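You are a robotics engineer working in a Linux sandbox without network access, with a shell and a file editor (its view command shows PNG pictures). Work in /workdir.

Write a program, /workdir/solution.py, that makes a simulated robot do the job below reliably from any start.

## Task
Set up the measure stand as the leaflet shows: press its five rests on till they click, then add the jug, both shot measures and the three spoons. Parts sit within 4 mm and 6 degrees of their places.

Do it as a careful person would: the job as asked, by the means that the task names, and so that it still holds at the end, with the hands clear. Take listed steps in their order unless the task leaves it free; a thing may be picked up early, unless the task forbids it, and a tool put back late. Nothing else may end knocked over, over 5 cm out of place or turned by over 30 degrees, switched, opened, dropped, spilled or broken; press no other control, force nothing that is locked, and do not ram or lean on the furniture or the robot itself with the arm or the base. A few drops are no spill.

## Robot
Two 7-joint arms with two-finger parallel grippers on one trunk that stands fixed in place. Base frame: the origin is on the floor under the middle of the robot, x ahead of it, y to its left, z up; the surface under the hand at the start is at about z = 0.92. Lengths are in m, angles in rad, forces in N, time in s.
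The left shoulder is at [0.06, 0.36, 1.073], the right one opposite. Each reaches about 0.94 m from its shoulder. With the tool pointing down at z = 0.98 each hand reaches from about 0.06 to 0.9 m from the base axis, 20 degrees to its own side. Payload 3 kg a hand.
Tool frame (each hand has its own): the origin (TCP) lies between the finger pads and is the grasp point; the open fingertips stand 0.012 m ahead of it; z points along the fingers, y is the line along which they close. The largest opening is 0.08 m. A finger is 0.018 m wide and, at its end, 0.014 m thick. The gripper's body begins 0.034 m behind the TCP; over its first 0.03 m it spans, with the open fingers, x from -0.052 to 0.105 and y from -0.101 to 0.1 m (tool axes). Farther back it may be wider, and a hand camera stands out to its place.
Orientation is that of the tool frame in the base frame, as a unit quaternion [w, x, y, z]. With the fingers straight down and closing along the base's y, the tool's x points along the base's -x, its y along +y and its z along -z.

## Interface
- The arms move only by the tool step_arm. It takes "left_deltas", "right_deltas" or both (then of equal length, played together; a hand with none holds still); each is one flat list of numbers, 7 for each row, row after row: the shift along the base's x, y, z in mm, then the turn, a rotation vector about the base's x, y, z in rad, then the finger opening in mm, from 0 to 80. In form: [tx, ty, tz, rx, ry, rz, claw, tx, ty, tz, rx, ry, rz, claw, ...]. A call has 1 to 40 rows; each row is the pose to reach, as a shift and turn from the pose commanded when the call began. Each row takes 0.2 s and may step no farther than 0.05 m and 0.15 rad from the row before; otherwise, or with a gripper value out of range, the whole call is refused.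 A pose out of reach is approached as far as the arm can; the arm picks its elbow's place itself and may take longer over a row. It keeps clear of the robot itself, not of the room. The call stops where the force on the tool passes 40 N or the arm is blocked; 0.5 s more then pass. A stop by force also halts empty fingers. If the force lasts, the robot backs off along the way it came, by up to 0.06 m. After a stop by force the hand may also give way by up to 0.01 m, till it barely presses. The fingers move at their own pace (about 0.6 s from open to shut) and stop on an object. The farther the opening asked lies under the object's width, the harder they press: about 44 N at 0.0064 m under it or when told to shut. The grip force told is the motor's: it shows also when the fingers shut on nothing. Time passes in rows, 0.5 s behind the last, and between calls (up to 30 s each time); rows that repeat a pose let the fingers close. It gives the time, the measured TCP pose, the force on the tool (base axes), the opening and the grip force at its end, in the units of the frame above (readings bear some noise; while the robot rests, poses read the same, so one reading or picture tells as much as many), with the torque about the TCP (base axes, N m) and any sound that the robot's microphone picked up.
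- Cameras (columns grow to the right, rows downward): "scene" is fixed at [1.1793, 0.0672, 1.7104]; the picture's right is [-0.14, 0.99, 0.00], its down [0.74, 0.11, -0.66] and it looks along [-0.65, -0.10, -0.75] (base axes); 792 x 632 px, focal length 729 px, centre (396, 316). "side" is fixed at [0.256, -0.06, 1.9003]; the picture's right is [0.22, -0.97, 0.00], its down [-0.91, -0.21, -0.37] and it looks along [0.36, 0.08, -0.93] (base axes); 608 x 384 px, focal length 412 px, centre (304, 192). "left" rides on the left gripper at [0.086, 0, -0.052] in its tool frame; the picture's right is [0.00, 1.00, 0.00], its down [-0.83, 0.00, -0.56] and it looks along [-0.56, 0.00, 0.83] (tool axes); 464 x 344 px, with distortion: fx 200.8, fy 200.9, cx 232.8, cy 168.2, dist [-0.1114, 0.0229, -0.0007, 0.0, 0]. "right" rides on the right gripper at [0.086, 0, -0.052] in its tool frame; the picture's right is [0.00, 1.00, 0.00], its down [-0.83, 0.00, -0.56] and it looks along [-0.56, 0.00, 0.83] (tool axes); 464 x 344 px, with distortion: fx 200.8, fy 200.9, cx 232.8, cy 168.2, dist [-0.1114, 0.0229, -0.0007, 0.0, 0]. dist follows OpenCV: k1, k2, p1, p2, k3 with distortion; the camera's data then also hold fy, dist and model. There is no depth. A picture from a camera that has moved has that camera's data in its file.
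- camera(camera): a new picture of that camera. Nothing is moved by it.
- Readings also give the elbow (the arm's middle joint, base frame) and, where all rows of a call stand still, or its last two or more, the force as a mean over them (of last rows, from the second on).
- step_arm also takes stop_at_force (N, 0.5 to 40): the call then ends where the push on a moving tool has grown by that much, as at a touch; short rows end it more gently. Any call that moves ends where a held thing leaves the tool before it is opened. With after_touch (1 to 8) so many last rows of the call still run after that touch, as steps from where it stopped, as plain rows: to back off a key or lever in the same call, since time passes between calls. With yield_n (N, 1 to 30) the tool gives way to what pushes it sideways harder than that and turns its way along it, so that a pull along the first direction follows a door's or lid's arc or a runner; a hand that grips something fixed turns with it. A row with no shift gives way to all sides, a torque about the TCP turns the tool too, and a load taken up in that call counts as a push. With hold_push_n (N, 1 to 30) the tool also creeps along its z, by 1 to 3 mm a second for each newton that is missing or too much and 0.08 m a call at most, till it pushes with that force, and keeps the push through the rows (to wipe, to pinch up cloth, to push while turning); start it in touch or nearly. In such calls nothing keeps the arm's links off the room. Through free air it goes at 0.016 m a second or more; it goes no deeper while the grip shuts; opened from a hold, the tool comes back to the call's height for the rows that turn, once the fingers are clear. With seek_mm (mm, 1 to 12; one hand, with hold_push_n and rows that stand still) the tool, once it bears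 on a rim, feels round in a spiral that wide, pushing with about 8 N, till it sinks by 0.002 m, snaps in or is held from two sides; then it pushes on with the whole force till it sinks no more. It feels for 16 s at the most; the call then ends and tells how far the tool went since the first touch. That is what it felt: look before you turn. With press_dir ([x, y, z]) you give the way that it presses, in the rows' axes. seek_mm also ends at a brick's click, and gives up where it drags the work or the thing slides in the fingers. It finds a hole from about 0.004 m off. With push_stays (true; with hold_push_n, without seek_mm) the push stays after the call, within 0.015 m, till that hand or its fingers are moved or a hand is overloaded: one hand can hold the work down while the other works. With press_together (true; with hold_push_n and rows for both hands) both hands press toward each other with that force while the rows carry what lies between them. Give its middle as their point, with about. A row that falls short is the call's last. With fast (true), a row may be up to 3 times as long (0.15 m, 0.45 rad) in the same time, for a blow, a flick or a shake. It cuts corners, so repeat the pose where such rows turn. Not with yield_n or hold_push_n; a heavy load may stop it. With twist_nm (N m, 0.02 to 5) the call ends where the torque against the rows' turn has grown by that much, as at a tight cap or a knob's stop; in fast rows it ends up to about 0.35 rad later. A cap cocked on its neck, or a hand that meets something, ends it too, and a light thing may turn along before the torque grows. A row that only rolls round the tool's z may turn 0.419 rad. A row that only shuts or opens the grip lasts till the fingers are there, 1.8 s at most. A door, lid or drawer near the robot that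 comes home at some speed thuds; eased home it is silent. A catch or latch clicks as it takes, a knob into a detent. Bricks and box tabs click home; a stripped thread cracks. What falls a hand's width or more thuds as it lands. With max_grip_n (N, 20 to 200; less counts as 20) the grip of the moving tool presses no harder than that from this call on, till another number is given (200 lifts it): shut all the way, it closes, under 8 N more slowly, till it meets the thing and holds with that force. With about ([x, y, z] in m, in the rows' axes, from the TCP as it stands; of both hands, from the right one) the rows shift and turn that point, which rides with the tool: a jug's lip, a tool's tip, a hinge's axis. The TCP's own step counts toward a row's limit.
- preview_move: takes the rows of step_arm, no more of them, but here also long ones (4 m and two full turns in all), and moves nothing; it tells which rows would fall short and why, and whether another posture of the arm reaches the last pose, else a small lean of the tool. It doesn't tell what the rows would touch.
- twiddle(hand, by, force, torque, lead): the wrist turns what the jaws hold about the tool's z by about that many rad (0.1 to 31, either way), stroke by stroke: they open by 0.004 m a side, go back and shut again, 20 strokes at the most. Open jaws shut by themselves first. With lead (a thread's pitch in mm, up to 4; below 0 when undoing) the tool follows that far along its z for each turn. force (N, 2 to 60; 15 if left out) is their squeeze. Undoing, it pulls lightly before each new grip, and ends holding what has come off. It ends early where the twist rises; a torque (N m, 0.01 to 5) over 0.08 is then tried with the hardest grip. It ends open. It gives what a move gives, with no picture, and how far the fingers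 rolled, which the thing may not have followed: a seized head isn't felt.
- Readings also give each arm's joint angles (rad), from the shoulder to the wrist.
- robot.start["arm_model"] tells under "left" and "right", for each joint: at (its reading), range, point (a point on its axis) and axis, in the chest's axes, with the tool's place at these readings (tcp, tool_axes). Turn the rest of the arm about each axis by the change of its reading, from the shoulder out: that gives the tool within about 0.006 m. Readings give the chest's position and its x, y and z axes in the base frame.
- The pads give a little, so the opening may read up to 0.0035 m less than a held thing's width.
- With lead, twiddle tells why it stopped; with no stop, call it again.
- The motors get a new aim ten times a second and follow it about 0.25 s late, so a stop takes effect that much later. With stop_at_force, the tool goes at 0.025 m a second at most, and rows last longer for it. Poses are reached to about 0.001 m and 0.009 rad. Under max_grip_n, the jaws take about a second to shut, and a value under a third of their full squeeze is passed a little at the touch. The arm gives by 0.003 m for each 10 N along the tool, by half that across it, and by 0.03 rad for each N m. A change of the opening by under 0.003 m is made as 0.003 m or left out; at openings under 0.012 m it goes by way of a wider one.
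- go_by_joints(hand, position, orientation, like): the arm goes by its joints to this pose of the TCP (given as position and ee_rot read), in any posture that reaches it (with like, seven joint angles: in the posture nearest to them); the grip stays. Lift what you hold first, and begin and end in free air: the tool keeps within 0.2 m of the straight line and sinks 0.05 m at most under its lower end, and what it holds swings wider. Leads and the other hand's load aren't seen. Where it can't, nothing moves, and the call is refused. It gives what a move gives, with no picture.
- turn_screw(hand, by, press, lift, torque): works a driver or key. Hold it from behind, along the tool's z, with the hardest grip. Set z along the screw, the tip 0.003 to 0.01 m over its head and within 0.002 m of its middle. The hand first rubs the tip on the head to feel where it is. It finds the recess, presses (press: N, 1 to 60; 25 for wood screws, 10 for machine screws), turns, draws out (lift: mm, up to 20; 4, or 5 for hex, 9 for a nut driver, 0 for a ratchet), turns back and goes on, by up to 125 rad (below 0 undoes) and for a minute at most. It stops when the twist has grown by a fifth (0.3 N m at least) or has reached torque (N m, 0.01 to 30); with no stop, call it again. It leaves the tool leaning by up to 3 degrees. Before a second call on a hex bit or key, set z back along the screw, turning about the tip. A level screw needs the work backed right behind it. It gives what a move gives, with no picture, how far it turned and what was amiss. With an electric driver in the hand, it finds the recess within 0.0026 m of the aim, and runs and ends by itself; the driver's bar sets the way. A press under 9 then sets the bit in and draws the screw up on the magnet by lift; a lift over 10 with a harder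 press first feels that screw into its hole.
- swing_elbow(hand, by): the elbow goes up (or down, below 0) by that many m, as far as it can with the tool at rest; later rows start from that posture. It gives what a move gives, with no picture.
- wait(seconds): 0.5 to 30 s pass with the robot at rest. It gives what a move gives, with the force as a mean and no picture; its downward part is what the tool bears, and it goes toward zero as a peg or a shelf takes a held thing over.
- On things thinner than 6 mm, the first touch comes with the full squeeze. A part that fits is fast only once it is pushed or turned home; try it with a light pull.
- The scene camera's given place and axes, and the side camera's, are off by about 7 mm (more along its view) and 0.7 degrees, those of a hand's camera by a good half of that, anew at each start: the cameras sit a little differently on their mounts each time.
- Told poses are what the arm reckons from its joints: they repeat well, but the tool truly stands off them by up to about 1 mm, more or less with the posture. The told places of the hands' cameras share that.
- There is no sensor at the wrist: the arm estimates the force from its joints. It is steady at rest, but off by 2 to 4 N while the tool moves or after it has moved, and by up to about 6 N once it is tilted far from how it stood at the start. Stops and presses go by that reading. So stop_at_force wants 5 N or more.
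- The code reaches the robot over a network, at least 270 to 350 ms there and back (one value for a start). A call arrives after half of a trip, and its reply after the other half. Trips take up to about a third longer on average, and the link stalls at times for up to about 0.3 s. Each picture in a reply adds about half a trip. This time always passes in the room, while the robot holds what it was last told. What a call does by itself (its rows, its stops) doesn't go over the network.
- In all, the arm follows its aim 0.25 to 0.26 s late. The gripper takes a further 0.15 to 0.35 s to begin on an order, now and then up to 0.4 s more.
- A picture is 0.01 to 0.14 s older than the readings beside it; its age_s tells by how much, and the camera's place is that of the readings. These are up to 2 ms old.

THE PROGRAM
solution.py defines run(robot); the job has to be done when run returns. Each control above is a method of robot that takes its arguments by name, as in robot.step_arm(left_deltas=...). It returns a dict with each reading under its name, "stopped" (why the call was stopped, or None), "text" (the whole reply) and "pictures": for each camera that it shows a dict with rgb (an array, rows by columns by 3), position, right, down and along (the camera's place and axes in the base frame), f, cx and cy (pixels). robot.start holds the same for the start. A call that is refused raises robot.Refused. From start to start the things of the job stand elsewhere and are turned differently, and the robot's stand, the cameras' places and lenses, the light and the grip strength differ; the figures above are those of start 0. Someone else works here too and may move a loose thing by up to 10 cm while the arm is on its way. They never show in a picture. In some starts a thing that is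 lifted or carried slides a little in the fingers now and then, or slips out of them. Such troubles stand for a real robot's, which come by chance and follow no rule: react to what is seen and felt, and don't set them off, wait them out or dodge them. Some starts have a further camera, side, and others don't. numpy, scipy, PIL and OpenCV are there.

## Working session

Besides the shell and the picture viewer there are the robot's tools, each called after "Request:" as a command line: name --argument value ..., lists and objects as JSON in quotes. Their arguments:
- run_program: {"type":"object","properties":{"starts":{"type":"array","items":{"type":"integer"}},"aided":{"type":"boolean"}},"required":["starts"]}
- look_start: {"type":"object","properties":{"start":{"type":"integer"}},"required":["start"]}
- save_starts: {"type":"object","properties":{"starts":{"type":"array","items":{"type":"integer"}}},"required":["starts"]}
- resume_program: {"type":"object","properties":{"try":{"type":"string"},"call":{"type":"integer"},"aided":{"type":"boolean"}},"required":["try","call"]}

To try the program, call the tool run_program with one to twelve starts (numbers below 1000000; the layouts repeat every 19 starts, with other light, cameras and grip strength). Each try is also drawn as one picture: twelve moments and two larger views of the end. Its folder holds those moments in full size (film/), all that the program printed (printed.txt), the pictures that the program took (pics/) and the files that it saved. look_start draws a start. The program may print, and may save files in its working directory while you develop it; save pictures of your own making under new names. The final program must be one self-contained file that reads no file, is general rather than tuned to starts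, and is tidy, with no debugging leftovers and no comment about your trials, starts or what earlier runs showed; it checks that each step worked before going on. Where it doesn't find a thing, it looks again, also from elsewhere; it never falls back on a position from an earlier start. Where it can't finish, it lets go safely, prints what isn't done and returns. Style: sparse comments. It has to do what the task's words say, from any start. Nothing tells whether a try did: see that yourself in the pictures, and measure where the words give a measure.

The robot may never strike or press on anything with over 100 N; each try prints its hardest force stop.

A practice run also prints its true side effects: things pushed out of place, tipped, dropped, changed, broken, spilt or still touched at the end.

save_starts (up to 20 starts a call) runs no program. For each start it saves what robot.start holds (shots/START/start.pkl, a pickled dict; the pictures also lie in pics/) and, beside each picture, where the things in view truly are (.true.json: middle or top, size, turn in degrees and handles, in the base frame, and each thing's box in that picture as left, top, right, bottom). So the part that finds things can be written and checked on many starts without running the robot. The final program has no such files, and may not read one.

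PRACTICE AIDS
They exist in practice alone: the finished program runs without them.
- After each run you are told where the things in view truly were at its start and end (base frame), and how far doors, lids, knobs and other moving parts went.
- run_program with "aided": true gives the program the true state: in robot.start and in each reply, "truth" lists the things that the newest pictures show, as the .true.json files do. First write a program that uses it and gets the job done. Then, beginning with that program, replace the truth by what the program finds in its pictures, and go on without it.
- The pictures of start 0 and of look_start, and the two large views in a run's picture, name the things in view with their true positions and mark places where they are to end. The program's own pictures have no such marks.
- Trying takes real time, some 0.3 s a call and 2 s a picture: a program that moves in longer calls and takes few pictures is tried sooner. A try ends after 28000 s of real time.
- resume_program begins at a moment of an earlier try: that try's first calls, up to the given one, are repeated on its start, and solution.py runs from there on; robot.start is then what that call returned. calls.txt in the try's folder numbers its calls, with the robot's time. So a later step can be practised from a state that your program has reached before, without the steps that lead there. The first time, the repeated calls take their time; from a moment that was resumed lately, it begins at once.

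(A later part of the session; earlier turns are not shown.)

```bash
cd /workdir && cat src/a_geom.py src/b_shapes.py
```

```text
"""Sets up the measure stand as its leaflet shows.

Parts are found by fitting their shapes to the hand cameras' pictures. Poses are 4x4 matrices in
the base frame; a part's origin is the middle of its underside, with z up.
"""
import collections
import itertools

import cv2
import numpy as np
from scipy.spatial import ConvexHull
from scipy.spatial.transform import Rotation

MM = 0.001
DEG = np.pi / 180
X, Y, Z = np.eye(3)
DOWN = np.diag([-1.0, 1, -1, 1])
HANDS = ("right", "left")


class Trouble(Exception):
    """A step did not work; the scene has to be looked at again."""


# ---------------------------------------------------------------- geometry

def unit(v):
    return v / np.maximum(np.linalg.norm(v, axis=-1, keepdims=True), 1e-12)


def shift(*xyz):
    pose = np.eye(4)
    pose[:3, 3] = xyz[0] if len(xyz) == 1 else xyz
    return pose


def turn(vector, about=None):
    pose = np.eye(4)
    pose[:3, :3] = cv2.Rodrigues(np.asarray(vector, float))[0]
    if about is not None:
        pose[:3, 3] = about - pose[:3, :3] @ about
    return pose


def inv(pose):
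    out = np.eye(4)
    out[:3, :3] = pose[:3, :3].T
    out[:3, 3] = -out[:3, :3] @ pose[:3, 3]
    return out


def apply(pose, points):
    return np.asarray(points) @ pose[:3, :3].T + pose[:3, 3]


def offset(a, b):
    """The turn and the shift, in base axes, that lead from pose a to pose b."""
    return np.r_[Rotation.from_matrix(b[:3, :3] @ a[:3, :3].T).as_rotvec(), b[:3, 3] - a[:3, 3]]


def nudge(pose, step):
    return shift(step[3:]) @ turn(step[:3], pose[:3, 3]) @ pose


def distance(a, b):
    step = offset(a, b)
    return np.linalg.norm(step[3:]), np.linalg.norm(step[:3])


def wrap(angle, period=2 * np.pi):
    return (angle + period / 2) % period - period / 2


def yaw_of(pose):
    return np.arctan2(pose[..., 1, 0] - pose[..., 0, 1], pose[..., 0, 0] + pose[..., 1, 1])


def tilt_of(pose):
    return np.arccos(np.clip(pose[..., 2, 2], -1, 1))


def swing(a, b):
    """The least turn that takes direction a to direction b."""
    axis = np.cross(a, b)
    return turn(unit(axis) * np.arctan2(np.linalg.norm(axis), a @ b))


def box(xs, ys, zs):
    return np.array(list(itertools.product(xs, ys, zs)), float) * MM


def circle(r, z, x=0, y=0, ry=None, n=36):
    a = np.arange(n) * 2 * np.pi / n
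    return np.c_[x + r * np.cos(a), y + (ry or r) * np.sin(a), np.full(n, z)] * MM


def lathe(profile, x=0, y=0, n=36):
    return np.vstack([circle(r, z, x, y, n=n) for r, z in profile])


# ---------------------------------------------------------------- shapes (sizes in mm)

class Shape:
    """Convex solids, whose joint outline shows, and wires: edges seen from the side they face.

    An edge's sign is 1 where the shape's colour lies inside it, -1 where outside, 0 if unknown.
    """

    def __init__(self, solids, wires=(), colour=None, glass=()):
        self.solids, self.wires, self.colour = solids, wires, colour
        self.bulk = [*solids, *glass]
        self.corners = np.vstack(self.bulk)
        self.middle = (self.corners.min(0) + self.corners.max(0)) / 2
        self.pivot = wires[0][0][1:].mean(0) if wires else self.middle
        self.radius = np.linalg.norm(self.corners - self.middle, axis=1).max()

    def edges(self, relative, spacing):
        """Points, tangents and signs along the edges that a camera sees."""
        def flatten(points):
            seen = apply(relative, points)
            return seen[:, :2] / np.maximum(seen[:, 2:], 0.005)

        def walk(path):
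            length = np.r_[0, np.cumsum(np.linalg.norm(np.diff(np.clip(flatten(path), -3, 3), axis=0), axis=1))]
            at = np.arange(min(spacing, length[-1]) / 2, length[-1], spacing)
            i = np.clip(np.searchsorted(length, at) - 1, 0, len(path) - 2)
            share = (at - length[i]) / np.maximum(length[i + 1] - length[i], 1e-9)
            return path[i] + share[:, None] * (path[i + 1] - path[i]), path[i + 1] - path[i]

        hulls, found = [], []
        for solid in self.solids:
            flat = flatten(solid)
            ring = cv2.convexHull(flat.astype(np.float32), returnPoints=False)[:, 0]
            ring = np.r_[ring, ring[0]]
            outward = unit(np.diff(flat[ring], axis=0))[:, ::-1] * [1, -1]
            hulls.append((outward, (outward * flat[ring[:-1]]).sum(1)))
            found.append(walk(solid[ring]))
        owner = np.concatenate([np.full(len(p), i) for i, (p, _) in enumerate(found)])
        points, tangents = (np.vstack(a) for a in zip(*found))
        if len(hulls) > 1:
            normals = unit(flatten(points + 1e-3 * tangents) - flatten(points))[:, ::-1] * [1, -1]
            beside = flatten(points) + normals * 0.8 / FOCAL
            free = np.ones(len(points), bool)
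            for i, (outward, limit) in enumerate(hulls):
                free &= (owner == i) | ((beside @ outward.T - limit).max(1) > 0)
            points, tangents = points[free], tangents[free]
        signs = np.ones(len(points))
        eye = inv(relative)[:3, 3]
        for wire, facing, sign in self.wires:
            if unit(eye - wire.mean(0)) @ facing > 0.15:
                more = walk(wire)
                points, tangents = np.vstack([points, more[0]]), np.vstack([tangents, more[1]])
                signs = np.r_[signs, np.full(len(more[0]), sign)]
        return points, tangents, signs


def loop(points, facing=Z, sign=0):
    return np.vstack([points[::-1], points[-1:]]), facing, sign


def finger_solids(gap):
    """The fingers in the tool frame."""
    half = gap / MM / 2
    finger = [np.vstack([box((-9, 9), (half, half + 14), (12,)), box((-9, 9), (half, half + 15), (-6,))]),
              np.vstack([box((-9, 9), (half + 7, half + 15), (-4,)), box((-10.5, 10.5), (half + 8, half + 26.5), (-28,))]),
              box((-10.5, 10.5), (half, half + 26.5), (-24, -40))]
    return finger + [solid * [1, -1, 1] for solid in finger]


def fork_shape():
    corners = ((3, 24.3), (8.3, 24.3), (10.3, 37.9), (8.3, 37.9), (3, 30.8))
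    prong = np.array([(x, y, z) for x, z in corners for y in (-2.9, 2.9)]) * MM
    return Shape([lathe([(8.45, 0), (8.45, 24.3)], n=24), prong, prong * [-1, 1, 1]], colour="brass")


def handle_rest_shape():
    blocks = (((-41.8, 41.8), 27.3), ((-14, 14), 33.9), ((33.2, 41.8), 33.9), ((-41.8, -33.2), 33.9))
    return Shape([box(xs, (-7, 7), (0, top)) for xs, top in blocks], colour="black")


def cup_shape(radius, height):
    return Shape([lathe([(radius, 0), (radius, height)])], [loop(circle(radius - 3.1, height))], "black")


def measure_shape(height):
    return Shape([lathe([(18.35, 0), (18.35, height)])], [loop(circle(17.9, height))])


def spoon_shape(radius, depth, length):
    bowl = lathe([(radius * np.sin(a), depth * (1 - np.cos(a))) for a in np.linspace(0.2, np.pi / 2, 6)], n=28)
    return Shape([bowl, box((-7.3, 7.3), (radius - 1, length), (depth - 1.4, depth))],
                 [loop(circle(radius - 1, depth))])


def bar_spoon_shape():
    """Its origin is the middle of the shaft."""
    def rod(radius, start, end, n):
        return lathe([(radius, start), (radius, end)], n=n)[:, [0, 2, 1]]

    bowl = np.vstack([circle(14 * np.sin(a), 1 - 8.5 * np.cos(a), 0, -116, 21 * np.sin(a), 28)
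                      for a in np.linspace(0.2, np.pi / 2, 4)])
    return Shape([bowl, rod(1.8, -96, 136, 8), rod(12.8, 134.8, 136.8, 24)],
                 [loop(circle(13.3, 1, 0, -116, 20.3))], "glitter")


def jug_shape():
    """Its handle points along y; of the clear body only the rim shows."""
    def rim(radius):
        points = circle(radius, 108, n=72)
        spout = np.exp(-(np.arctan2(points[:, 0], -points[:, 1]) / (18 * DEG)) ** 2)
        points[:, :2] *= 1 + spout[:, None] * 12.3 / radius
        return points

    ball = lathe([(5.9 * np.sin(a), 5.9 * np.cos(a)) for a in np.linspace(0.15, 3, 7)], n=12)
    path = np.array([(0, 54, 98.8), (0, 75, 99), (0, 90.4, 88), (0, 90, 65), (0, 87.2, 36), (0, 72, 27.7), (0, 47, 24)])
    handle = [np.vstack([ball + a * MM, ball + b * MM]) for a, b in zip(path, path[1:])]
    return Shape(handle, [loop(rim(51), Z, 1), loop(rim(48.6), Z, -1)], "dark", [np.vstack([circle(38, 0), rim(51)])])


STAND_TOP, PEG_TOP = 14, 21.7
RINGS = {"jug": (16, 105, 40), "double measure": (40, 25, 20), "single measure": (-8, -12, 20)}
PEGS = ((-52, 90), (-52, -60), (46, -75), (-18, -75), (37.3, -135), (-9.8, -135))


def stand_shape():
    wires = [loop(circle(3.05, PEG_TOP, x, y, n=16), Z, -1) for x, y in PEGS]
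    for x, y, r in RINGS.values():
        wires += [loop(circle(r - 0.25, PEG_TOP, x, y, n=64), Z, 1), loop(circle(r + 3.15, PEG_TOP, x, y, n=64), Z, -1)]
    return Shape([box((-67.2, 67.2), (-164.6, 164.6), (0, STAND_TOP - 0.4))], wires, "dark")


STAND = stand_shape()
STAND_BULK = [box((-67.5, 67.5), (-165, 165), (0, STAND_TOP)), *(circle(3, 22, *peg) for peg in PEGS),
              *(circle(r + 3, 22, x, y) for x, y, r in RINGS.values())]
BOARD = Shape([box((-25, 25), (-155, 155), (0, 8))], glass=[circle(3, 12, 0, y) for y in (135, 90, 35, -25, -73, -137)])
```

```bash
cd /workdir && cat src/c_vision.py src/d_find.py
```

```text
# ---------------------------------------------------------------- pictures

FOCAL, MIDDLE, SIZE = 200.0, np.array([260.0, 182.0]), (520, 364)
TABLE = 0.92
AREA, CELL, GRID = np.array([[0.15, -0.75], [1.05, 0.85]]), 2 * MM, (450, 800)


class View:
    """A hand camera's picture, undistorted and white-balanced."""

    def __init__(self, picture, hand, tool, gap, mounts):
        self.hand, self.tool, self.gap, self.mounts = hand, tool, gap, mounts
        axes = np.c_[picture["right"], picture["down"], picture["along"]]
        self.told = shift(picture["position"])
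        self.told[:3, :3] = Rotation.from_matrix(axes).as_matrix()
        lens = np.array([[picture["f"], 0, picture["cx"]],
                         [0, picture.get("fy", picture["f"]), picture["cy"]], [0, 0, 1]])
        ideal = np.array([[FOCAL, 0, MIDDLE[0]], [0, FOCAL, MIDDLE[1]], [0, 0, 1]])
        u, v = cv2.initUndistortRectifyMap(lens, np.array(picture.get("dist", [0.0] * 5), float),
                                           None, ideal, SIZE, cv2.CV_32F)
        rgb = np.ascontiguousarray(picture["rgb"], np.float32)
        rgb = cv2.remap(rgb, u, v, cv2.INTER_CUBIC, borderMode=cv2.BORDER_REPLICATE)
        rows, columns = picture["rgb"].shape[:2]
        self.framed = (u > 2) & (u < columns - 3) & (v > 2) & (v < rows - 3)
        self.framed[[0, -1]] = self.framed[:, [0, -1]] = False
        self.framed[int(MIDDLE[1] + 0.72 * FOCAL):] = False
        self.mask_fingers()
        self.rgb = np.clip(rgb, 0, 255) / self._white(rgb)

    def mask_fingers(self):
        self.clear = self.framed & ~self.cover([apply(self.tool, s) for s in finger_solids(self.gap)], 3)
        self.cache = {}

    def _white(self, rgb):
        pixels = rgb[::3, ::3][self.clear[::3, ::3]]
        pale = pixels[pixels.min(1) >= np.percentile(pixels.min(1), 70)]
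        return np.maximum(np.median(pale, 0), 30).astype(np.float32)

    @property
    def pose(self):
        return self.told @ self.mounts[self.hand]

    def project(self, points):
        seen = apply(inv(self.pose), points)
        return FOCAL * seen[..., :2] / np.maximum(seen[..., 2:], 0.005) + MIDDLE

    def cover(self, solids, grow=0):
        mask = np.zeros(SIZE[::-1], np.uint8)
        for solid in solids:
            hull = cv2.convexHull(np.clip(self.project(solid), -4000, 4000).astype(np.float32))
            cv2.fillConvexPoly(mask, np.round(hull * 8).astype(np.int32), 1, shift=3)
        if grow:
            mask = cv2.dilate(mask, np.ones((2 * grow + 1, 2 * grow + 1), np.uint8))
        return mask > 0

    def from_above(self, image, height):
        """An image laid out on a level plane, and how much it counts there."""
        camera = inv(self.pose)
        lens = np.array([[FOCAL, 0, MIDDLE[0]], [0, FOCAL, MIDDLE[1]], [0, 0, 1]])
        plane = lens @ np.c_[camera[:3, 1] * CELL, camera[:3, 0] * CELL, apply(camera, [*AREA[0], height])]
        rays = np.dstack([*np.meshgrid(*(np.arange(n) for n in SIZE)), np.ones(SIZE[::-1])]) @ np.linalg.inv(lens).T
        weight = (ramp(-unit(rays) @ self.pose[2, :3], 0.5, 0.75) * self.clear).astype(np.float32)
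        return [cv2.warpPerspective(a, plane, GRID[::-1], flags=cv2.INTER_LINEAR | cv2.WARP_INVERSE_MAP)
                for a in (image, weight)]

    def tone(self, colour):
        """How well each pixel has this colour, from 0 to 1."""
        if colour not in self.cache:
            r, g, b = cv2.GaussianBlur(self.rgb, (0, 0), 0.7).transpose(2, 0, 1)
            self.cache[colour] = COLOURS[colour](r, g, b).astype(np.float32)
        return self.cache[colour]

    def slope(self, colour):
        """A tone's gradient; with no colour, the edges of any kind."""
        if ("slope", colour) not in self.cache:
            if colour:
                field = np.dstack(gradient(self.tone(colour), 1.2)) * 3.5
            else:
                field = edge_field(self.rgb)
            self.cache["slope", colour] = field * self.clear[..., None]
        return self.cache["slope", colour]


def gradient(image, blur):
    image = cv2.GaussianBlur(image, (0, 0), blur)
    return [cv2.Sobel(image, -1, *d, scale=0.125) for d in ((1, 0), (0, 1))]


def edge_field(rgb):
    """Edges of either sign, as vectors of twice their normal's angle."""
    gx, gy = gradient(rgb, 0.6)
    mean = np.full((1, 3), 1 / 3, np.float32)
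    along, across = cv2.transform(gx * gx - gy * gy, mean), cv2.transform(2 * gx * gy, mean)
    field = np.dstack([along, across]) / (cv2.magnitude(along, across) + 0.025 ** 2)[..., None]
    return cv2.GaussianBlur(field, (0, 0), 0.7)


def ramp(value, zero, one):
    return np.clip((value - zero) / (one - zero), 0, 1)


COLOURS = {
    "dark": lambda r, g, b: 3 * (1 - r),
    "black": lambda r, g, b: ramp(g, 0.55, 0.38) * ramp((r + 0.05) / (b + 0.05), 1.33, 1.16),
    "brass": lambda r, g, b: ramp((g - b) / (r + 0.05), 0.255, 0.34) * ramp(r - b, 0.1, 0.2),
    "glitter": lambda r, g, b: ramp(np.sqrt(np.abs(cv2.cornerMinEigenVal(np.ascontiguousarray(g), 3))), 0.004, 0.02),
    "walnut": lambda r, g, b: ramp((r + 0.02) / (g + 0.02), 1.12, 1.25) * ramp(g, 0.65, 0.5),
    "beech": lambda r, g, b: ramp((r + 0.02) / (b + 0.02), 1.3, 1.5) * ramp(g, 0.35, 0.5),
}


def pick(image, uv):
    """The pixels nearest to these places."""
    u = np.clip((uv[..., 0] + 0.5).astype(np.int32), 0, SIZE[0] - 1)
    v = np.clip((uv[..., 1] + 0.5).astype(np.int32), 0, SIZE[1] - 1)
    return image[v, u]


def sample(image, uv):
    uv = uv.astype(np.float32)
    return cv2.remap(image, uv[..., 0], uv[..., 1], cv2.INTER_LINEAR)


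class Contour:
    """Where a shape's edges should be in a view: points, pixels and outward normals."""

    def __init__(self, shape, pose, view, spacing=3.0, hidden=None):
        camera = view.pose
        relative = inv(camera) @ pose
        points, tangents, signs = shape.edges(relative, spacing / FOCAL)
        seen, tangents = apply(relative, points), tangents @ relative[:3, :3].T
        depth = np.maximum(seen[:, 2:], 0.005)
        flat = seen[:, :2] / depth
        along = unit(tangents[:, :2] - flat * tangents[:, 2:])
        normal = np.c_[along[:, 1], -along[:, 0]]
        uv = FOCAL * flat + MIDDLE
        keep = pick(view.clear, uv) & (seen[:, 2] > 0.02)
        if hidden is not None:
            keep &= ~pick(hidden, uv)
        self.uv, self.normal, self.signs, self.seen, self.points = uv, normal, signs, seen, apply(camera, seen)
        self.pull_seen = FOCAL * np.c_[normal, -(normal * flat).sum(1)] / depth
        self.pull = self.pull_seen @ camera[:3, :3].T
        self.keep(keep)

    def keep(self, which):
        for name, values in list(vars(self).items()):
            setattr(self, name, values[which])

    def search(self, view, reach, colour=None):
        """How far out along each normal the picture's edge lies (px), and how clear it is."""
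        steps = np.arange(-reach - 1.5, reach + 1.6, 0.5)
        line = self.uv[:, None] + steps[:, None] * self.normal[:, None]
        side = self.normal[:, None, ::-1] * [1, -1]
        image = view.tone(colour) if colour else view.rgb
        profile = sum(sample(image, line + k * side) for k in (-1, 0, 1)) / 3
        change = profile[:, :-2] - profile[:, 2:]
        edge = change * self.signs[:, None] * 0.3 if colour else np.sqrt((change ** 2).mean(2))
        edge = np.maximum(edge, 0) * pick(view.clear, line[:, 1:-1])
        before, peak, after = edge[:, :-2], edge[:, 1:-1], edge[:, 2:]
        strength = peak / (peak + 0.04) * (peak > before) * (peak >= after) * (peak > 0.012)
        best = np.argmax(strength * np.exp(-0.7 * (steps[2:-2] / reach) ** 2), 1)
        at = np.arange(len(best)), best
        bend = np.minimum(before[at] - 2 * peak[at] + after[at], -1e-6)
        return steps[2:-2][best] + np.clip(0.25 * (before[at] - after[at]) / bend, -0.3, 0.3), strength[at]


def spread(turns, shifts):
    return np.r_[np.broadcast_to(turns, 3) * DEG, np.broadcast_to(shifts, 3) * MM]


def fit(shape, pose, views, slack, reaches=(4, 3, 2, 2, 1.5), colour=None, calibrate=False, prior=None):
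    """Moves a pose till the shape's edges lie on the pictures' edges.

    slack is how far it may stray from the prior; with calibrate the cameras' mounts are fitted too.
    """
    prior = pose if prior is None else prior
    hands = sorted({v.hand for v in views}) if calibrate else []
    for reach in reaches:
        stiffness = np.r_[slack, np.tile(spread(0.5, 5), len(hands))] ** -2.0
        strayed = np.concatenate([offset(prior, pose)] + [offset(np.eye(4), views[0].mounts[h]) for h in hands])
        normal, pull = np.diag(stiffness), -stiffness * strayed
        for view in views:
            contour = Contour(shape, pose, view)
            if len(contour.uv) < 4:
                continue
            gap, strength = contour.search(view, reach, colour)
            weight = strength ** 2 / (1 + (gap / (0.45 * reach)) ** 2) ** 2
            rows = np.zeros((len(gap), len(stiffness)))
            rows[:, :6] = np.c_[np.cross(contour.points - pose[:3, 3], contour.pull), contour.pull]
            if calibrate:
                at = 6 + 6 * hands.index(view.hand)
                rows[:, at:at + 6] = -np.c_[np.cross(contour.seen, contour.pull_seen), contour.pull_seen]
            normal += (rows.T * weight) @ rows
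            pull += (rows.T * weight) @ gap
        step = np.linalg.solve(normal, pull)
        pose = nudge(pose, step[:6])
        for i, hand in enumerate(hands):
            mounts = views[0].mounts
            mounts[hand] = mounts[hand] @ nudge(np.eye(4), step[6 + 6 * i:12 + 6 * i])
    return pose


# ---------------------------------------------------------------- searching

def peaks(score, apart, least, count):
    """The places on the table where a map is highest."""
    score, found = score.copy(), []
    while len(found) < count:
        _, top, _, (j, i) = cv2.minMaxLoc(score)
        if top < least:
            break
        found.append(np.array([*(AREA[0] + np.array([i, j]) * CELL), TABLE]))
        cv2.circle(score, (j, i), int(apart / CELL), -1, -1)
    return found


def colour_map(views, colour, height):
    layers = [view.from_above(view.tone(colour), height) for view in views]
    return sum(tone * weight for tone, weight in layers) / (sum(weight for _, weight in layers) + 0.2)


def outline_map(shape, lie, views):
    """Where a shape's rim, or else its outline from above, is found in the views."""
    if lie[2, 2] > 0.7:
        path = shape.wires[0][0]
        points, tangents = (path[1:] + path[:-1]) / 2, np.diff(path, axis=0)
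    else:
        points, tangents, _ = shape.edges(inv(shift(0, 0, 1) @ DOWN) @ lie, 3 * MM)
    points, tangents = apply(lie, points), tangents @ lie[:3, :3].T
    layers = [view.from_above(view.rgb, TABLE + np.median(points[:, 2])) for view in views]
    field = sum(edge_field(rgb) * weight[..., None] for rgb, weight in layers)
    field /= (sum(weight for _, weight in layers) + 0.3)[..., None]
    radii = np.hypot(points[:, 0], points[:, 1])
    half, best = int(radii.max() / CELL) + 2, np.zeros(GRID, np.float32)
    for yaw in np.arange(0, 2 * np.pi, 0.003 / np.clip(np.ptp(radii), 0.0001, 0.02)):
        cells = np.round(apply(turn(Z * yaw), points)[:, :2] / CELL).astype(int) + half
        doubled = np.exp(-2j * (np.arctan2(tangents[:, 1], tangents[:, 0]) + yaw)) / len(points)
        kernel = np.zeros((2 * half + 1, 2 * half + 1), complex)
        np.add.at(kernel, tuple(cells.T), doubled)
        best = np.maximum(best, cv2.filter2D(field[..., 0], -1, kernel.real) + cv2.filter2D(field[..., 1], -1, kernel.imag))
    return best


def sweep(shape, poses, views, radius, step, levels=(0,)):
    """Slides each pose over the table; gives (score, pose) at its best place, best first."""
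    ticks = np.arange(-radius, radius + 1e-9, step)
    slides = np.array([(x, y, z) for x in ticks for y in ticks for z in levels if np.hypot(x, y) <= radius * 1.1])
    ranked = []
    for pose in poses:
        total, count = np.zeros(len(slides)), 0
        for view in views:
            contour = Contour(shape, pose, view, 4.0)
            if shape.colour:
                contour.keep(contour.signs != 0)
            if len(contour.uv) < 4:
                continue
            seen = (contour.seen[None] + (slides @ view.pose[:3, :3])[:, None]).astype(np.float32)
            uv = FOCAL * seen[..., :2] / np.maximum(seen[..., 2:], 0.005) + MIDDLE.astype(np.float32)
            field, (nx, ny) = pick(view.slope(shape.colour), uv), contour.normal.T
            if shape.colour:
                value = np.clip(-(field[..., 0] * nx + field[..., 1] * ny) * contour.signs, -1, 0.8)
            else:
                value = field[..., 0] * (nx * nx - ny * ny) + field[..., 1] * 2 * nx * ny
            total += value.sum(1)
            count += len(nx)
        best = np.argmax(total)
        ranked.append((total[best] / (count + 10), shift(slides[best]) @ pose))
    return sorted(ranked, key=lambda item: -item[0])


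def agreement(shape, pose, views, hidden=None):
    """The share of a shape's edges that the pictures show, less where its colour is missing."""
    found = count = 0
    for view in views:
        contour = Contour(shape, pose, view, hidden=hidden and hidden(view))
        if shape.colour:
            contour.keep(contour.signs != 0)
        if len(contour.uv) < 4:
            continue
        gap, strength = contour.search(view, 1.5)
        value = ramp(strength, 0.25, 0.55) * np.exp(-(gap / 1.2) ** 2)
        if shape.colour == "glitter":
            value *= pick(view.tone("glitter"), contour.uv)
        if shape.colour in ("black", "brass"):
            inside = view.cover([apply(pose, s) for s in shape.solids]) & view.clear
            beside = pick(view.tone(shape.colour), contour.uv + 2.5 * contour.normal)
            value *= (1 - 0.6 * beside) * ramp(view.tone(shape.colour)[inside].sum() / (inside.sum() + 1), 0.2, 0.65)
        found, count = found + value.sum(), count + len(value)
    return found / (count + 10)


def find_slab(shape, colour, views):
    """A long board lying on the table, roughly crosswise."""
    size = np.ptp(shape.solids[0], axis=0)
    score = cv2.blur(colour_map(views, colour, TABLE + 0.01), (int(size[1] / CELL), int(size[0] / CELL)))
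    outline, best = Shape(shape.solids, colour=colour), (0, None)
    for seed in peaks(score, 0.08, 0.25, 2):
        poses = [shift(seed) @ turn(Z * yaw * DEG) for yaw in range(-40, 41, 2)]
        best = max(best, sweep(outline, poses, views, 0.04, 0.004)[0], key=lambda item: item[0])
    if best[0] < 0.2:
        return None
    slack = spread((0.05, 0.05, 3), (8, 8, 0.2))
    pose = fit(outline, best[1], views, slack, (8, 6, 4), colour)
    pose = sweep(outline, [pose @ shift(Y * along) for along in np.arange(-0.06, 0.06, 0.003)], views, 0, 1)[0][1]
    return fit(outline, pose, views, slack, (6, 4, 3), colour)
```

```bash
cd /workdir && cat src/e_arm.py src/f_space.py src/g_parts.py
```

```text
# ---------------------------------------------------------------- arms

def tool_pose(position, yaw=0.0, pitch=0.0, roll=0.0):
    """Fingers down; a positive pitch swings them toward the camera's side."""
    return shift(position) @ turn(Z * yaw) @ turn(X * roll) @ turn(Y * pitch) @ DOWN


class Arm:
    def __init__(self, rig, hand):
        self.rig, self.hand = rig, hand
        self.side = 1 if hand == "left" else -1
        self.opening = 0.08
        self.parking = tool_pose([0.35, 0.55 * self.side, 1.22])
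        start = rig.robot.start
        self.shoulder = start["chest position"] + start["arm_model"][hand]["point"][0] @ np.array(start["chest axes"])

    def reading(self, name):
        return np.array(self.rig.reply[f"{self.hand}_{name}"], float)

    @property
    def pose(self):
        pose = shift(self.reading("position"))
        pose[:3, :3] = Rotation.from_quat(np.roll(self.reading("ee_rot"), -1)).as_matrix()
        return pose

    @property
    def gap(self):
        return float(self.reading("finger_gap"))

    def stretch(self, poses):
        """How far the arm is stretched at these tool poses: 0 is folded, 1 is straight."""
        along = poses[..., :3, 2]
        wrist = poses[..., :3, 3] - 0.207 * along - self.shoulder
        axial = (wrist * along).sum(-1)
        radial = np.linalg.norm(wrist - axial[..., None] * along, axis=-1) - 0.088
        return (np.hypot(axial, radial) - 0.22) / (0.719 - 0.22)

    def reaches(self, poses):
        return np.abs(self.stretch(poses) - 0.53) < 0.45

    def twist(self, poses):
        """How far the wrist is wound from the middle of its range."""
        reach = poses[..., :3, 3] - self.shoulder
        return wrap(yaw_of(poses @ DOWN) - np.arctan2(reach[..., 1], reach[..., 0]) + self.side * np.pi / 4)

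    def wind(self, pose):
        """The pose's yaw, counted within the wrist's range, and its lean."""
        reach = pose[:3, 3] - self.shoulder
        yaw = np.arctan2(reach[1], reach[0]) - self.side * np.pi / 4 + self.twist(pose)
        return yaw, Rotation.from_matrix((turn(-Z * yaw) @ pose @ DOWN)[:3, :3]).as_rotvec()

    def between(self, a, b, speed=0.045, spin=0.14):
        """Poses from a to b that never wind the wrist past its ends."""
        (yaw_a, lean_a), (yaw_b, lean_b) = self.wind(a), self.wind(b)
        if abs(wrap(yaw_b - yaw_a)) < 0.3:
            yaw_b = yaw_a + wrap(yaw_b - yaw_a)
        n = int(max(distance(a, b)[0] / speed, (abs(yaw_b - yaw_a) + np.linalg.norm(lean_b - lean_a)) / spin)) + 1
        return [shift(a[:3, 3] + k * (b - a)[:3, 3]) @ turn(Z * (yaw_a + k * (yaw_b - yaw_a)))
                @ turn(lean_a + k * (lean_b - lean_a)) @ DOWN for k in np.arange(1, n + 1) / n]

    def path(self, waypoints, speed=0.045, spin=0.14):
        path = [self.pose]
        for waypoint in waypoints:
            path += self.between(path[-1], waypoint, speed, spin)
        return path[1:]

    def rows(self, poses):
        here, rows, last = self.pose, [], np.zeros(3)
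        for pose in poses:
            step = offset(here, pose)
            last = min((step[:3] + k * 2 * np.pi * unit(step[:3]) for k in (0, 1, -1)),
                       key=lambda vector: np.linalg.norm(vector - last))
            rows += [*(step[3:] / MM), *last, self.opening / MM]
        return {f"{self.hand}_deltas": [float(x) for x in rows]}

    def send(self, poses, **options):
        for i in range(0, len(poses), 20):
            reply = self.rig.call("step_arm", **self.rows(poses[i:i + 20]), **options)
            if reply["stopped"]:
                break
        return reply

    def move(self, *waypoints, speed=0.045, **options):
        return self.send(self.path(waypoints, speed), **options)

    def can_follow(self, waypoints):
        try:
            reply = self.rig.robot.preview_move(**self.rows(self.path(waypoints, 0.2, 0.6)))
        except self.rig.robot.Refused:
            return False
        return "would fall short" not in reply["text"]

    def settle(self, target):
        """Takes out what the arm lags behind its aim."""
        for _ in range(3):
            gone, turned = distance(self.pose, target)
            if gone < 0.45 * MM and turned < 0.006 or gone > 0.01:
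                return
            self.send([target])

    def set_fingers(self, opening, **options):
        self.opening = float(np.clip(opening, 0, 0.08))
        return self.send([self.pose] * 2, **options)


class Rig:
    """The robot, with its latest reply."""

    def __init__(self, robot):
        self.robot, self.reply = robot, robot.start
        self.arms = {hand: Arm(self, hand) for hand in HANDS}
        self.mounts = {hand: np.eye(4) for hand in HANDS}

    def call(self, name, **arguments):
        try:
            self.reply = getattr(self.robot, name)(**arguments)
        except self.robot.Refused as refusal:
            raise Trouble(f"{name} was refused: {refusal}")
        return self.reply

    def look(self, hand):
        arm = self.arms[hand]
        picture = self.robot.camera(camera=hand)["pictures"][hand]
        return View(picture, hand, arm.pose, arm.gap, self.mounts)


# ---------------------------------------------------------------- free space

LEAFLET = [box((x, 215), (-212, 212), (max((x - 78) / 0.51, 30),)) for x in range(79, 215, 2)]
# The bar's other things, in the stand's frame: bottles and shaker behind, tools and fruit at the sides.
SURROUNDINGS = [box((184, 400), (-900, 900), (300,)), box((148, 200), (-900, -212), (200,)),
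                box((-60, 150), (-900, -203), (16,)), box((-152, 0), (-900, -323), (24,)),
                box((-250, 200), (610, 900), (80,))]


def skin(solid, spacing):
    """Points all over a convex solid."""
    points = []
    for a, b, c in solid[ConvexHull(solid, qhull_options="QJ").simplices]:
        n = int(np.linalg.norm([b - a, c - b, a - c], axis=1).max() / spacing) + 1
        i, j = np.triu_indices(n + 1)
        points.append(a + (np.outer(i, b - a) + np.outer(j - i, c - a)) / n)
    points = np.vstack([solid, *points])
    first = np.unique(np.round(points / spacing).astype(int), axis=0, return_index=True)[1]
    return np.vstack([solid, points[first]])


CAMERA = apply(shift(0.086, 0, -0.052) @ turn(-Y * 34 * DEG), box((-13, 13), (-13, 13), (0, -26)))
BODY = np.vstack([skin(solid, 0.011) for solid in (
    box((-32, 32), (-102, 102), (-35, -100)), box((-52, -32), (-18, 18), (-45.5, -100)),
    CAMERA, box((32, 108), (-13, 13), (-75, -125)))]
    + [skin(lathe([(45, -100), (62, -150), (75, -270)], n=16), 0.025)])
FINGER = np.vstack([skin(solid, 0.004) for solid in finger_solids(0)[:3]])


def finger_points(gap):
    finger = FINGER + Y * gap / 2
    return np.vstack([finger, finger * [1, -1, 1]])


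class Space:
    """A height map of what stands on the table."""

    def __init__(self, anchor, solids):
        heights = np.zeros(GRID, np.float32)
        solids = [apply(anchor, solid) for solid in LEAFLET + SURROUNDINGS] + list(solids)
        for solid in sorted(solids, key=lambda s: s[:, 2].max()):
            hull = cv2.convexHull(((solid[:, :2] - AREA[0]) / CELL)[:, ::-1].astype(np.float32))
            cv2.fillConvexPoly(heights, np.round(hull * 8).astype(np.int32), float(solid[:, 2].max() - TABLE), shift=3)
        self.heights, self.grown = heights, {0: heights}

    def height(self, spot):
        return -self.room(np.array([[*spot[:2], TABLE]]), 0)

    def levels(self, spot):
        """The heights over the table at which something near this spot may rest."""
        i, j = np.clip((spot[:2] - AREA[0]) / CELL, 12, np.array(GRID) - 13).astype(int)
        near = np.minimum(self.heights[i - 12:i + 13, j - 12:j + 13], 0.022)
        return np.arange(near.min(), near.max() + 0.002, 0.004)

    def room(self, points, margin):
        """How far the lowest of these points is over what lies within the margin (in cells) of it."""
        if margin not in self.grown:
            reach = np.arange(-margin, margin + 1)
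            disc = np.hypot(*np.meshgrid(reach, reach)) <= margin + 0.3
            self.grown[margin] = cv2.dilate(self.heights, disc.astype(np.uint8))
        heights = self.grown[margin]
        i, j = (np.clip(((points[..., k] - AREA[0, k]) / CELL + 0.5).astype(np.int32), 0, heights.shape[k] - 1)
                for k in (0, 1))
        return (points[..., 2] - TABLE - heights[i, j]).min(-1)

    def room_at(self, poses, points, margin):
        poses = np.asarray(poses, np.float32)
        return self.room(points.astype(np.float32) @ poses[..., :3, :3].swapaxes(-1, -2) + poses[..., None, :3, 3], margin)

    def safe_height(self, poses, gap, load=()):
        """The least height of the TCP at which the hand and its load pass freely at these poses."""
        poses = np.asarray(poses)
        room = np.minimum(self.room_at(poses, BODY, 7) - 0.018, self.room_at(poses, finger_points(gap), 5) - 0.012)
        if len(load):
            room = np.minimum(room, self.room_at(poses, load, 5) - 0.008)
        return (poses[..., 2, 3] - room).max()


def at_height(pose, height):
    return shift(0, 0, max(height - pose[2, 3], 0)) @ pose


# ---------------------------------------------------------------- parts

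class Part:
    """One thing to put on the stand.

    symmetry is how many yaws look alike (0 for round things); lies are the turns in which it can rest.
    """

    def __init__(self, name, shape, place, symmetry, grips, lies, clicks=False):
        self.name, self.shape, self.symmetry, self.grips, self.clicks = name, shape, symmetry, grips, clicks
        self.place = shift(np.array(place) * MM)
        self.lies = [self.laid(lie, shape.pivot) for lie in lies]
        self.skin = np.vstack([skin(solid, 0.005) for solid in shape.bulk])
        self.pose, self.done = None, False

    def laid(self, orientation, point):
        """The part so turned, with this point over the origin and its lowest point at height 0."""
        point = apply(orientation, point)
        return shift(-point[0], -point[1], -apply(orientation, self.shape.corners)[:, 2].min()) @ orientation

    def yaws(self, lie):
        period = 2 * np.pi
        if tilt_of(lie) < 0.01:
            if self.symmetry == 0:
                return [0.0]
            period /= self.symmetry
        return np.linspace(0, period, int(period * self.shape.radius / 0.005) + 1, endpoint=False)

    def middle(self, pose=None):
        return apply(self.pose if pose is None else pose, self.shape.middle)

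    def solids(self, pose=None):
        return [apply(self.pose if pose is None else pose, solid) for solid in self.shape.bulk]

    def likenesses(self):
        return [turn(Z * yaw) for yaw in np.linspace(0, 2 * np.pi, self.symmetry or 24, endpoint=False)]

    def upright(self, pose):
        return pose[2, 2] > 0.75

    def refine(self, pose, views):
        """The (agreement, pose) that fitting leads to."""
        free = 15 if self.clicks else 0.12 / self.shape.radius
        pose = fit(self.shape, pose, views, spread((free, free, 10), (5, 5, 4 if self.clicks else 2)),
                   (7, 5, 4, 3, 2, 1.5, 1.5), self.shape.colour if self.shape.colour == "dark" else None)
        return agreement(self.shape, pose, views), pose

    def polish(self, found, views):
        """Tries other leans and heights than those found."""
        lean = min(0.009 / self.shape.radius, 0.3)
        for _ in range(3):
            middle = self.middle(found[1])
            changes = [turn(axis * angle, middle) for axis in found[1][:3, :3].T for angle in (lean, -lean)]
            changes += [shift(Z * 0.004), shift(-Z * 0.003), np.eye(4)]
            other = max((self.refine(change @ found[1], views) for change in changes), key=first)
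            gain, found = other[0] - found[0], max(found, other, key=first)
            if gain < 0.02:
                break
        return found

    def around(self, spot, views, ground, radius, close=False):
        """The best (agreement, pose) near a spot, in any lie and yaw."""
        levels, starts = ground.levels(spot), []
        for lie in self.lies:
            poses = [shift(*spot[:2], TABLE + levels[0]) @ turn(Z * yaw) @ lie for yaw in self.yaws(lie)]
            starts += sweep(self.shape, poses, views, radius, max(2 * MM, radius / 8), levels - levels[0])[:1 + 2 * close]
        best = max(starts, key=first)[0]
        found = max((self.refine(pose, views) for score, pose in starts if score >= min(0.6 * best, best)), key=first)
        if self.clicks and (close or 0.3 < found[0] < 0.7):
            found = self.polish(found, views)
        return found if ground.height(self.middle(found[1])) < 0.028 else (0, found[1])

    def sightings(self, views, ground):
        """Where in the views the part may be, as (agreement, pose)."""
        if self.clicks:
            score = cv2.GaussianBlur(colour_map(views, self.shape.colour, TABLE + 0.02), (0, 0), 2.5)
            seeds, radius = peaks(score * (ground.heights < 0.028), 0.028, 0.4, 8), 0.022
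        else:
            score = np.max([outline_map(self.shape, lie, views) for lie in self.lies], 0)
            if self.shape.colour == "glitter":
                score *= cv2.GaussianBlur(colour_map(views, "glitter", TABLE + 0.01), (0, 0), 3)
            seeds, radius = peaks(score * (ground.heights < 0.015), 0.02, 0.06, 6), 0.006
        return [self.around(seed, nearest_views(views, seed), ground, radius) for seed in seeds]


def first(item):
    return item[0]


def nearest_views(views, point, count=3):
    """The views that show this point best."""
    def cost(view):
        near = point + np.vstack([circle(20, 0, n=6), circle(20, 30, n=6)])
        return np.linalg.norm(view.pose[:3, 3] - point) + 1 - pick(view.clear, view.project(near)).mean()

    return sorted(views, key=cost)[:count]


class Grips:
    """A family of tool poses in a part's frame, with their costs (sizes in mm and degrees).

    Each seat is a point, the way in and the line of closing; the pads' deepest corner goes past
    the point by the bite. Only exact grips hold a part well enough to put it in its place.
    """

    def __init__(self, seats, width, opening, bites, pitches, rolls=(0,), cost=0.0, exact=True):
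        self.width, self.opening, self.exact = width * MM, opening * MM, exact
        frames = []
        for point, way_in, closing in seats:
            frames.append(shift(np.array(point) * MM))
            frames[-1][:3, :3] = np.c_[np.cross(closing, way_in), closing, way_in]
        holds, costs = [], []
        for (rank, bite), pitch, roll, flip in itertools.product(enumerate(bites), pitches, rolls, (0, np.pi)):
            tip = 12 * np.cos(pitch * DEG) + 9 * abs(np.sin(pitch * DEG))
            holds.append(turn(X * roll * DEG) @ shift(Z * (bite - tip) * MM) @ turn(Y * pitch * DEG) @ turn(Z * flip))
            costs.append(cost + 0.8 * rank + abs(roll) / 10 + abs(pitch) / 60)
        self.poses = (np.array(frames)[:, None] @ np.array(holds)).reshape(-1, 4, 4)
        self.costs = np.tile(costs, len(frames))


def both_ways(*angles):
    return sorted({sign * angle for angle in angles for sign in (1, -1)}, key=abs)


def round_grips(up, diameter, height, bites):
    """Grips from the top of a round part; up is the vertical in the part's frame."""
    lines = [turn(Z * (np.arctan2(up[1], up[0]) + a * DEG))[:3, 1] for a in range(0, 180, 15)]
    seats = [((0, 0, height), -Z, line) for line in lines]
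    return [Grips(seats, diameter, diameter + spare, bites, both_ways(0, 12, 24), cost=cost)
            for spare, cost in ((13, 0), (7, 1))]


def lying_grips(up, diameter, heights):
    """Grips across a round part that lies on its side."""
    across = turn(Z * np.arctan2(up[1], up[0]))[:3, :3]
    seats = [((0, 0, height), -across[:, 0], across[:, 1]) for height in heights]
    return [Grips(seats, diameter, diameter + spare, (6.3, 5, 3.7), both_ways(0, 10, 20, 26, 31, 36), cost=cost, exact=False)
            for spare, cost in ((12, 0), (6, 1))]


def fork_grips(up):
    return [Grips([((0, 0, 37.9), -Z, Y)], 5.8, 18, (11,), both_ways(0, 10, 20))] + lying_grips(up, 16.9, (15, 22))


def cup_grips(diameter, height, bites):
    return lambda up: round_grips(up, diameter, height, bites) + lying_grips(up, diameter, (height / 2, max(height - 8, 22)))


def handle_rest_grips(up):
    side = Y * np.sign(up[1] + 1e-9)
    flat = [(7 * side + (x, 0, 17), -side, Z) for x in (0, 9, -9)]
    boss = [(away * side + (0, 0, 33.9), -Z, -np.cross(side, Z)) for away in (9.7, 11.5)]
    return [Grips([((0, 0, 33.9), -Z, Y)], 14, 26, (24, 18), both_ways(0, 10, 20)),
            Grips(flat, 33.9, 46, (12, 8, 5), both_ways(0, 12, 24), exact=False),
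            Grips(flat, 33.9, 40, (12, 8, 5), both_ways(0, 12, 24), cost=1, exact=False),
            Grips(boss, 28, 33, (5.2,), (62, 67, 72), exact=False)]


def spoon_grips(radius, depth):
    seats = [((0, radius + along, depth - 0.7), -Z, X) for along in (12.5, 17, 22)]
    return lambda up: [Grips(seats, 14.6, 24, (8, 6.3, 4.6), both_ways(0, 6, 12), both_ways(0, 7, 14))]


def bar_spoon_grips(up):
    return [Grips([((0, along, 0), -Z, X)], 3.6, 18, (7, 5), both_ways(0, 8), both_ways(0, 12), abs(along) / 20)
            for along in (5, -20, 30)]


def jug_grips(up):
    """Pinches of the wall, clear of the handle and the spout."""
    wall = [turn(Z * a * DEG) @ shift(49.3, 0, 108) @ turn(Y * 6.5 * DEG) for a in (-30, 0, 30, 55, 125, 150, 180, 210)]
    return [Grips([(w[:3, 3], -w[:3, 2], w[:3, 0]) for w in wall], 2.5, 20, (24,), both_ways(0, 12))]


def make_parts():
    """The parts in the leaflet's order."""
    upright, leaning, side = np.eye(4), turn(X * 22 * DEG), turn(X * np.pi / 2)
    forks = [Part("fork rest", fork_shape(), (*peg, STAND_TOP), 2, fork_grips, clicks=True,
                  lies=[upright] + [side @ turn(Z * roll * DEG) for roll in (0, 45, 90, 135)]) for peg in PEGS[:2]]
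    return forks + [
        Part("handle rest", handle_rest_shape(), (14, -75, STAND_TOP), 2, handle_rest_grips, [upright, side], True),
        Part("small cup", cup_shape(16.4, 21), (*PEGS[5], STAND_TOP), 0, cup_grips(32.8, 21, (16, 12, 9)),
             [upright, leaning, side], True),
        Part("large cup", cup_shape(21.4, 18), (*PEGS[4], STAND_TOP), 0, cup_grips(42.8, 18, (13.5, 10.5, 8)),
             [upright, leaning, side], True),
        Part("tablespoon", spoon_shape(19.9, 21, 89.8), (*PEGS[4], 21.7), 1, spoon_grips(19.9, 21),
             [turn(-X * 12.4 * DEG)]),
        Part("teaspoon", spoon_shape(13.9, 14, 83.8), (*PEGS[5], 28.7), 1, spoon_grips(13.9, 14),
             [turn(-X * 9.1 * DEG)]),
        Part("bar spoon", bar_spoon_shape(), (-52, -1, 40.1), 1, bar_spoon_grips, [turn(X * 1.4 * DEG)]),
        Part("single measure", measure_shape(26.3), (*RINGS["single measure"][:2], STAND_TOP), 0,
             cup_grips(36.7, 26.3, (15, 12)), [upright]),
        Part("double measure", measure_shape(76.3), (*RINGS["double measure"][:2], STAND_TOP), 0,
             cup_grips(36.7, 76.3, (26, 18)), [upright]),
        Part("jug", jug_shape(), (*RINGS["jug"][:2], STAND_TOP), 1, jug_grips, [upright]),
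    ]
```

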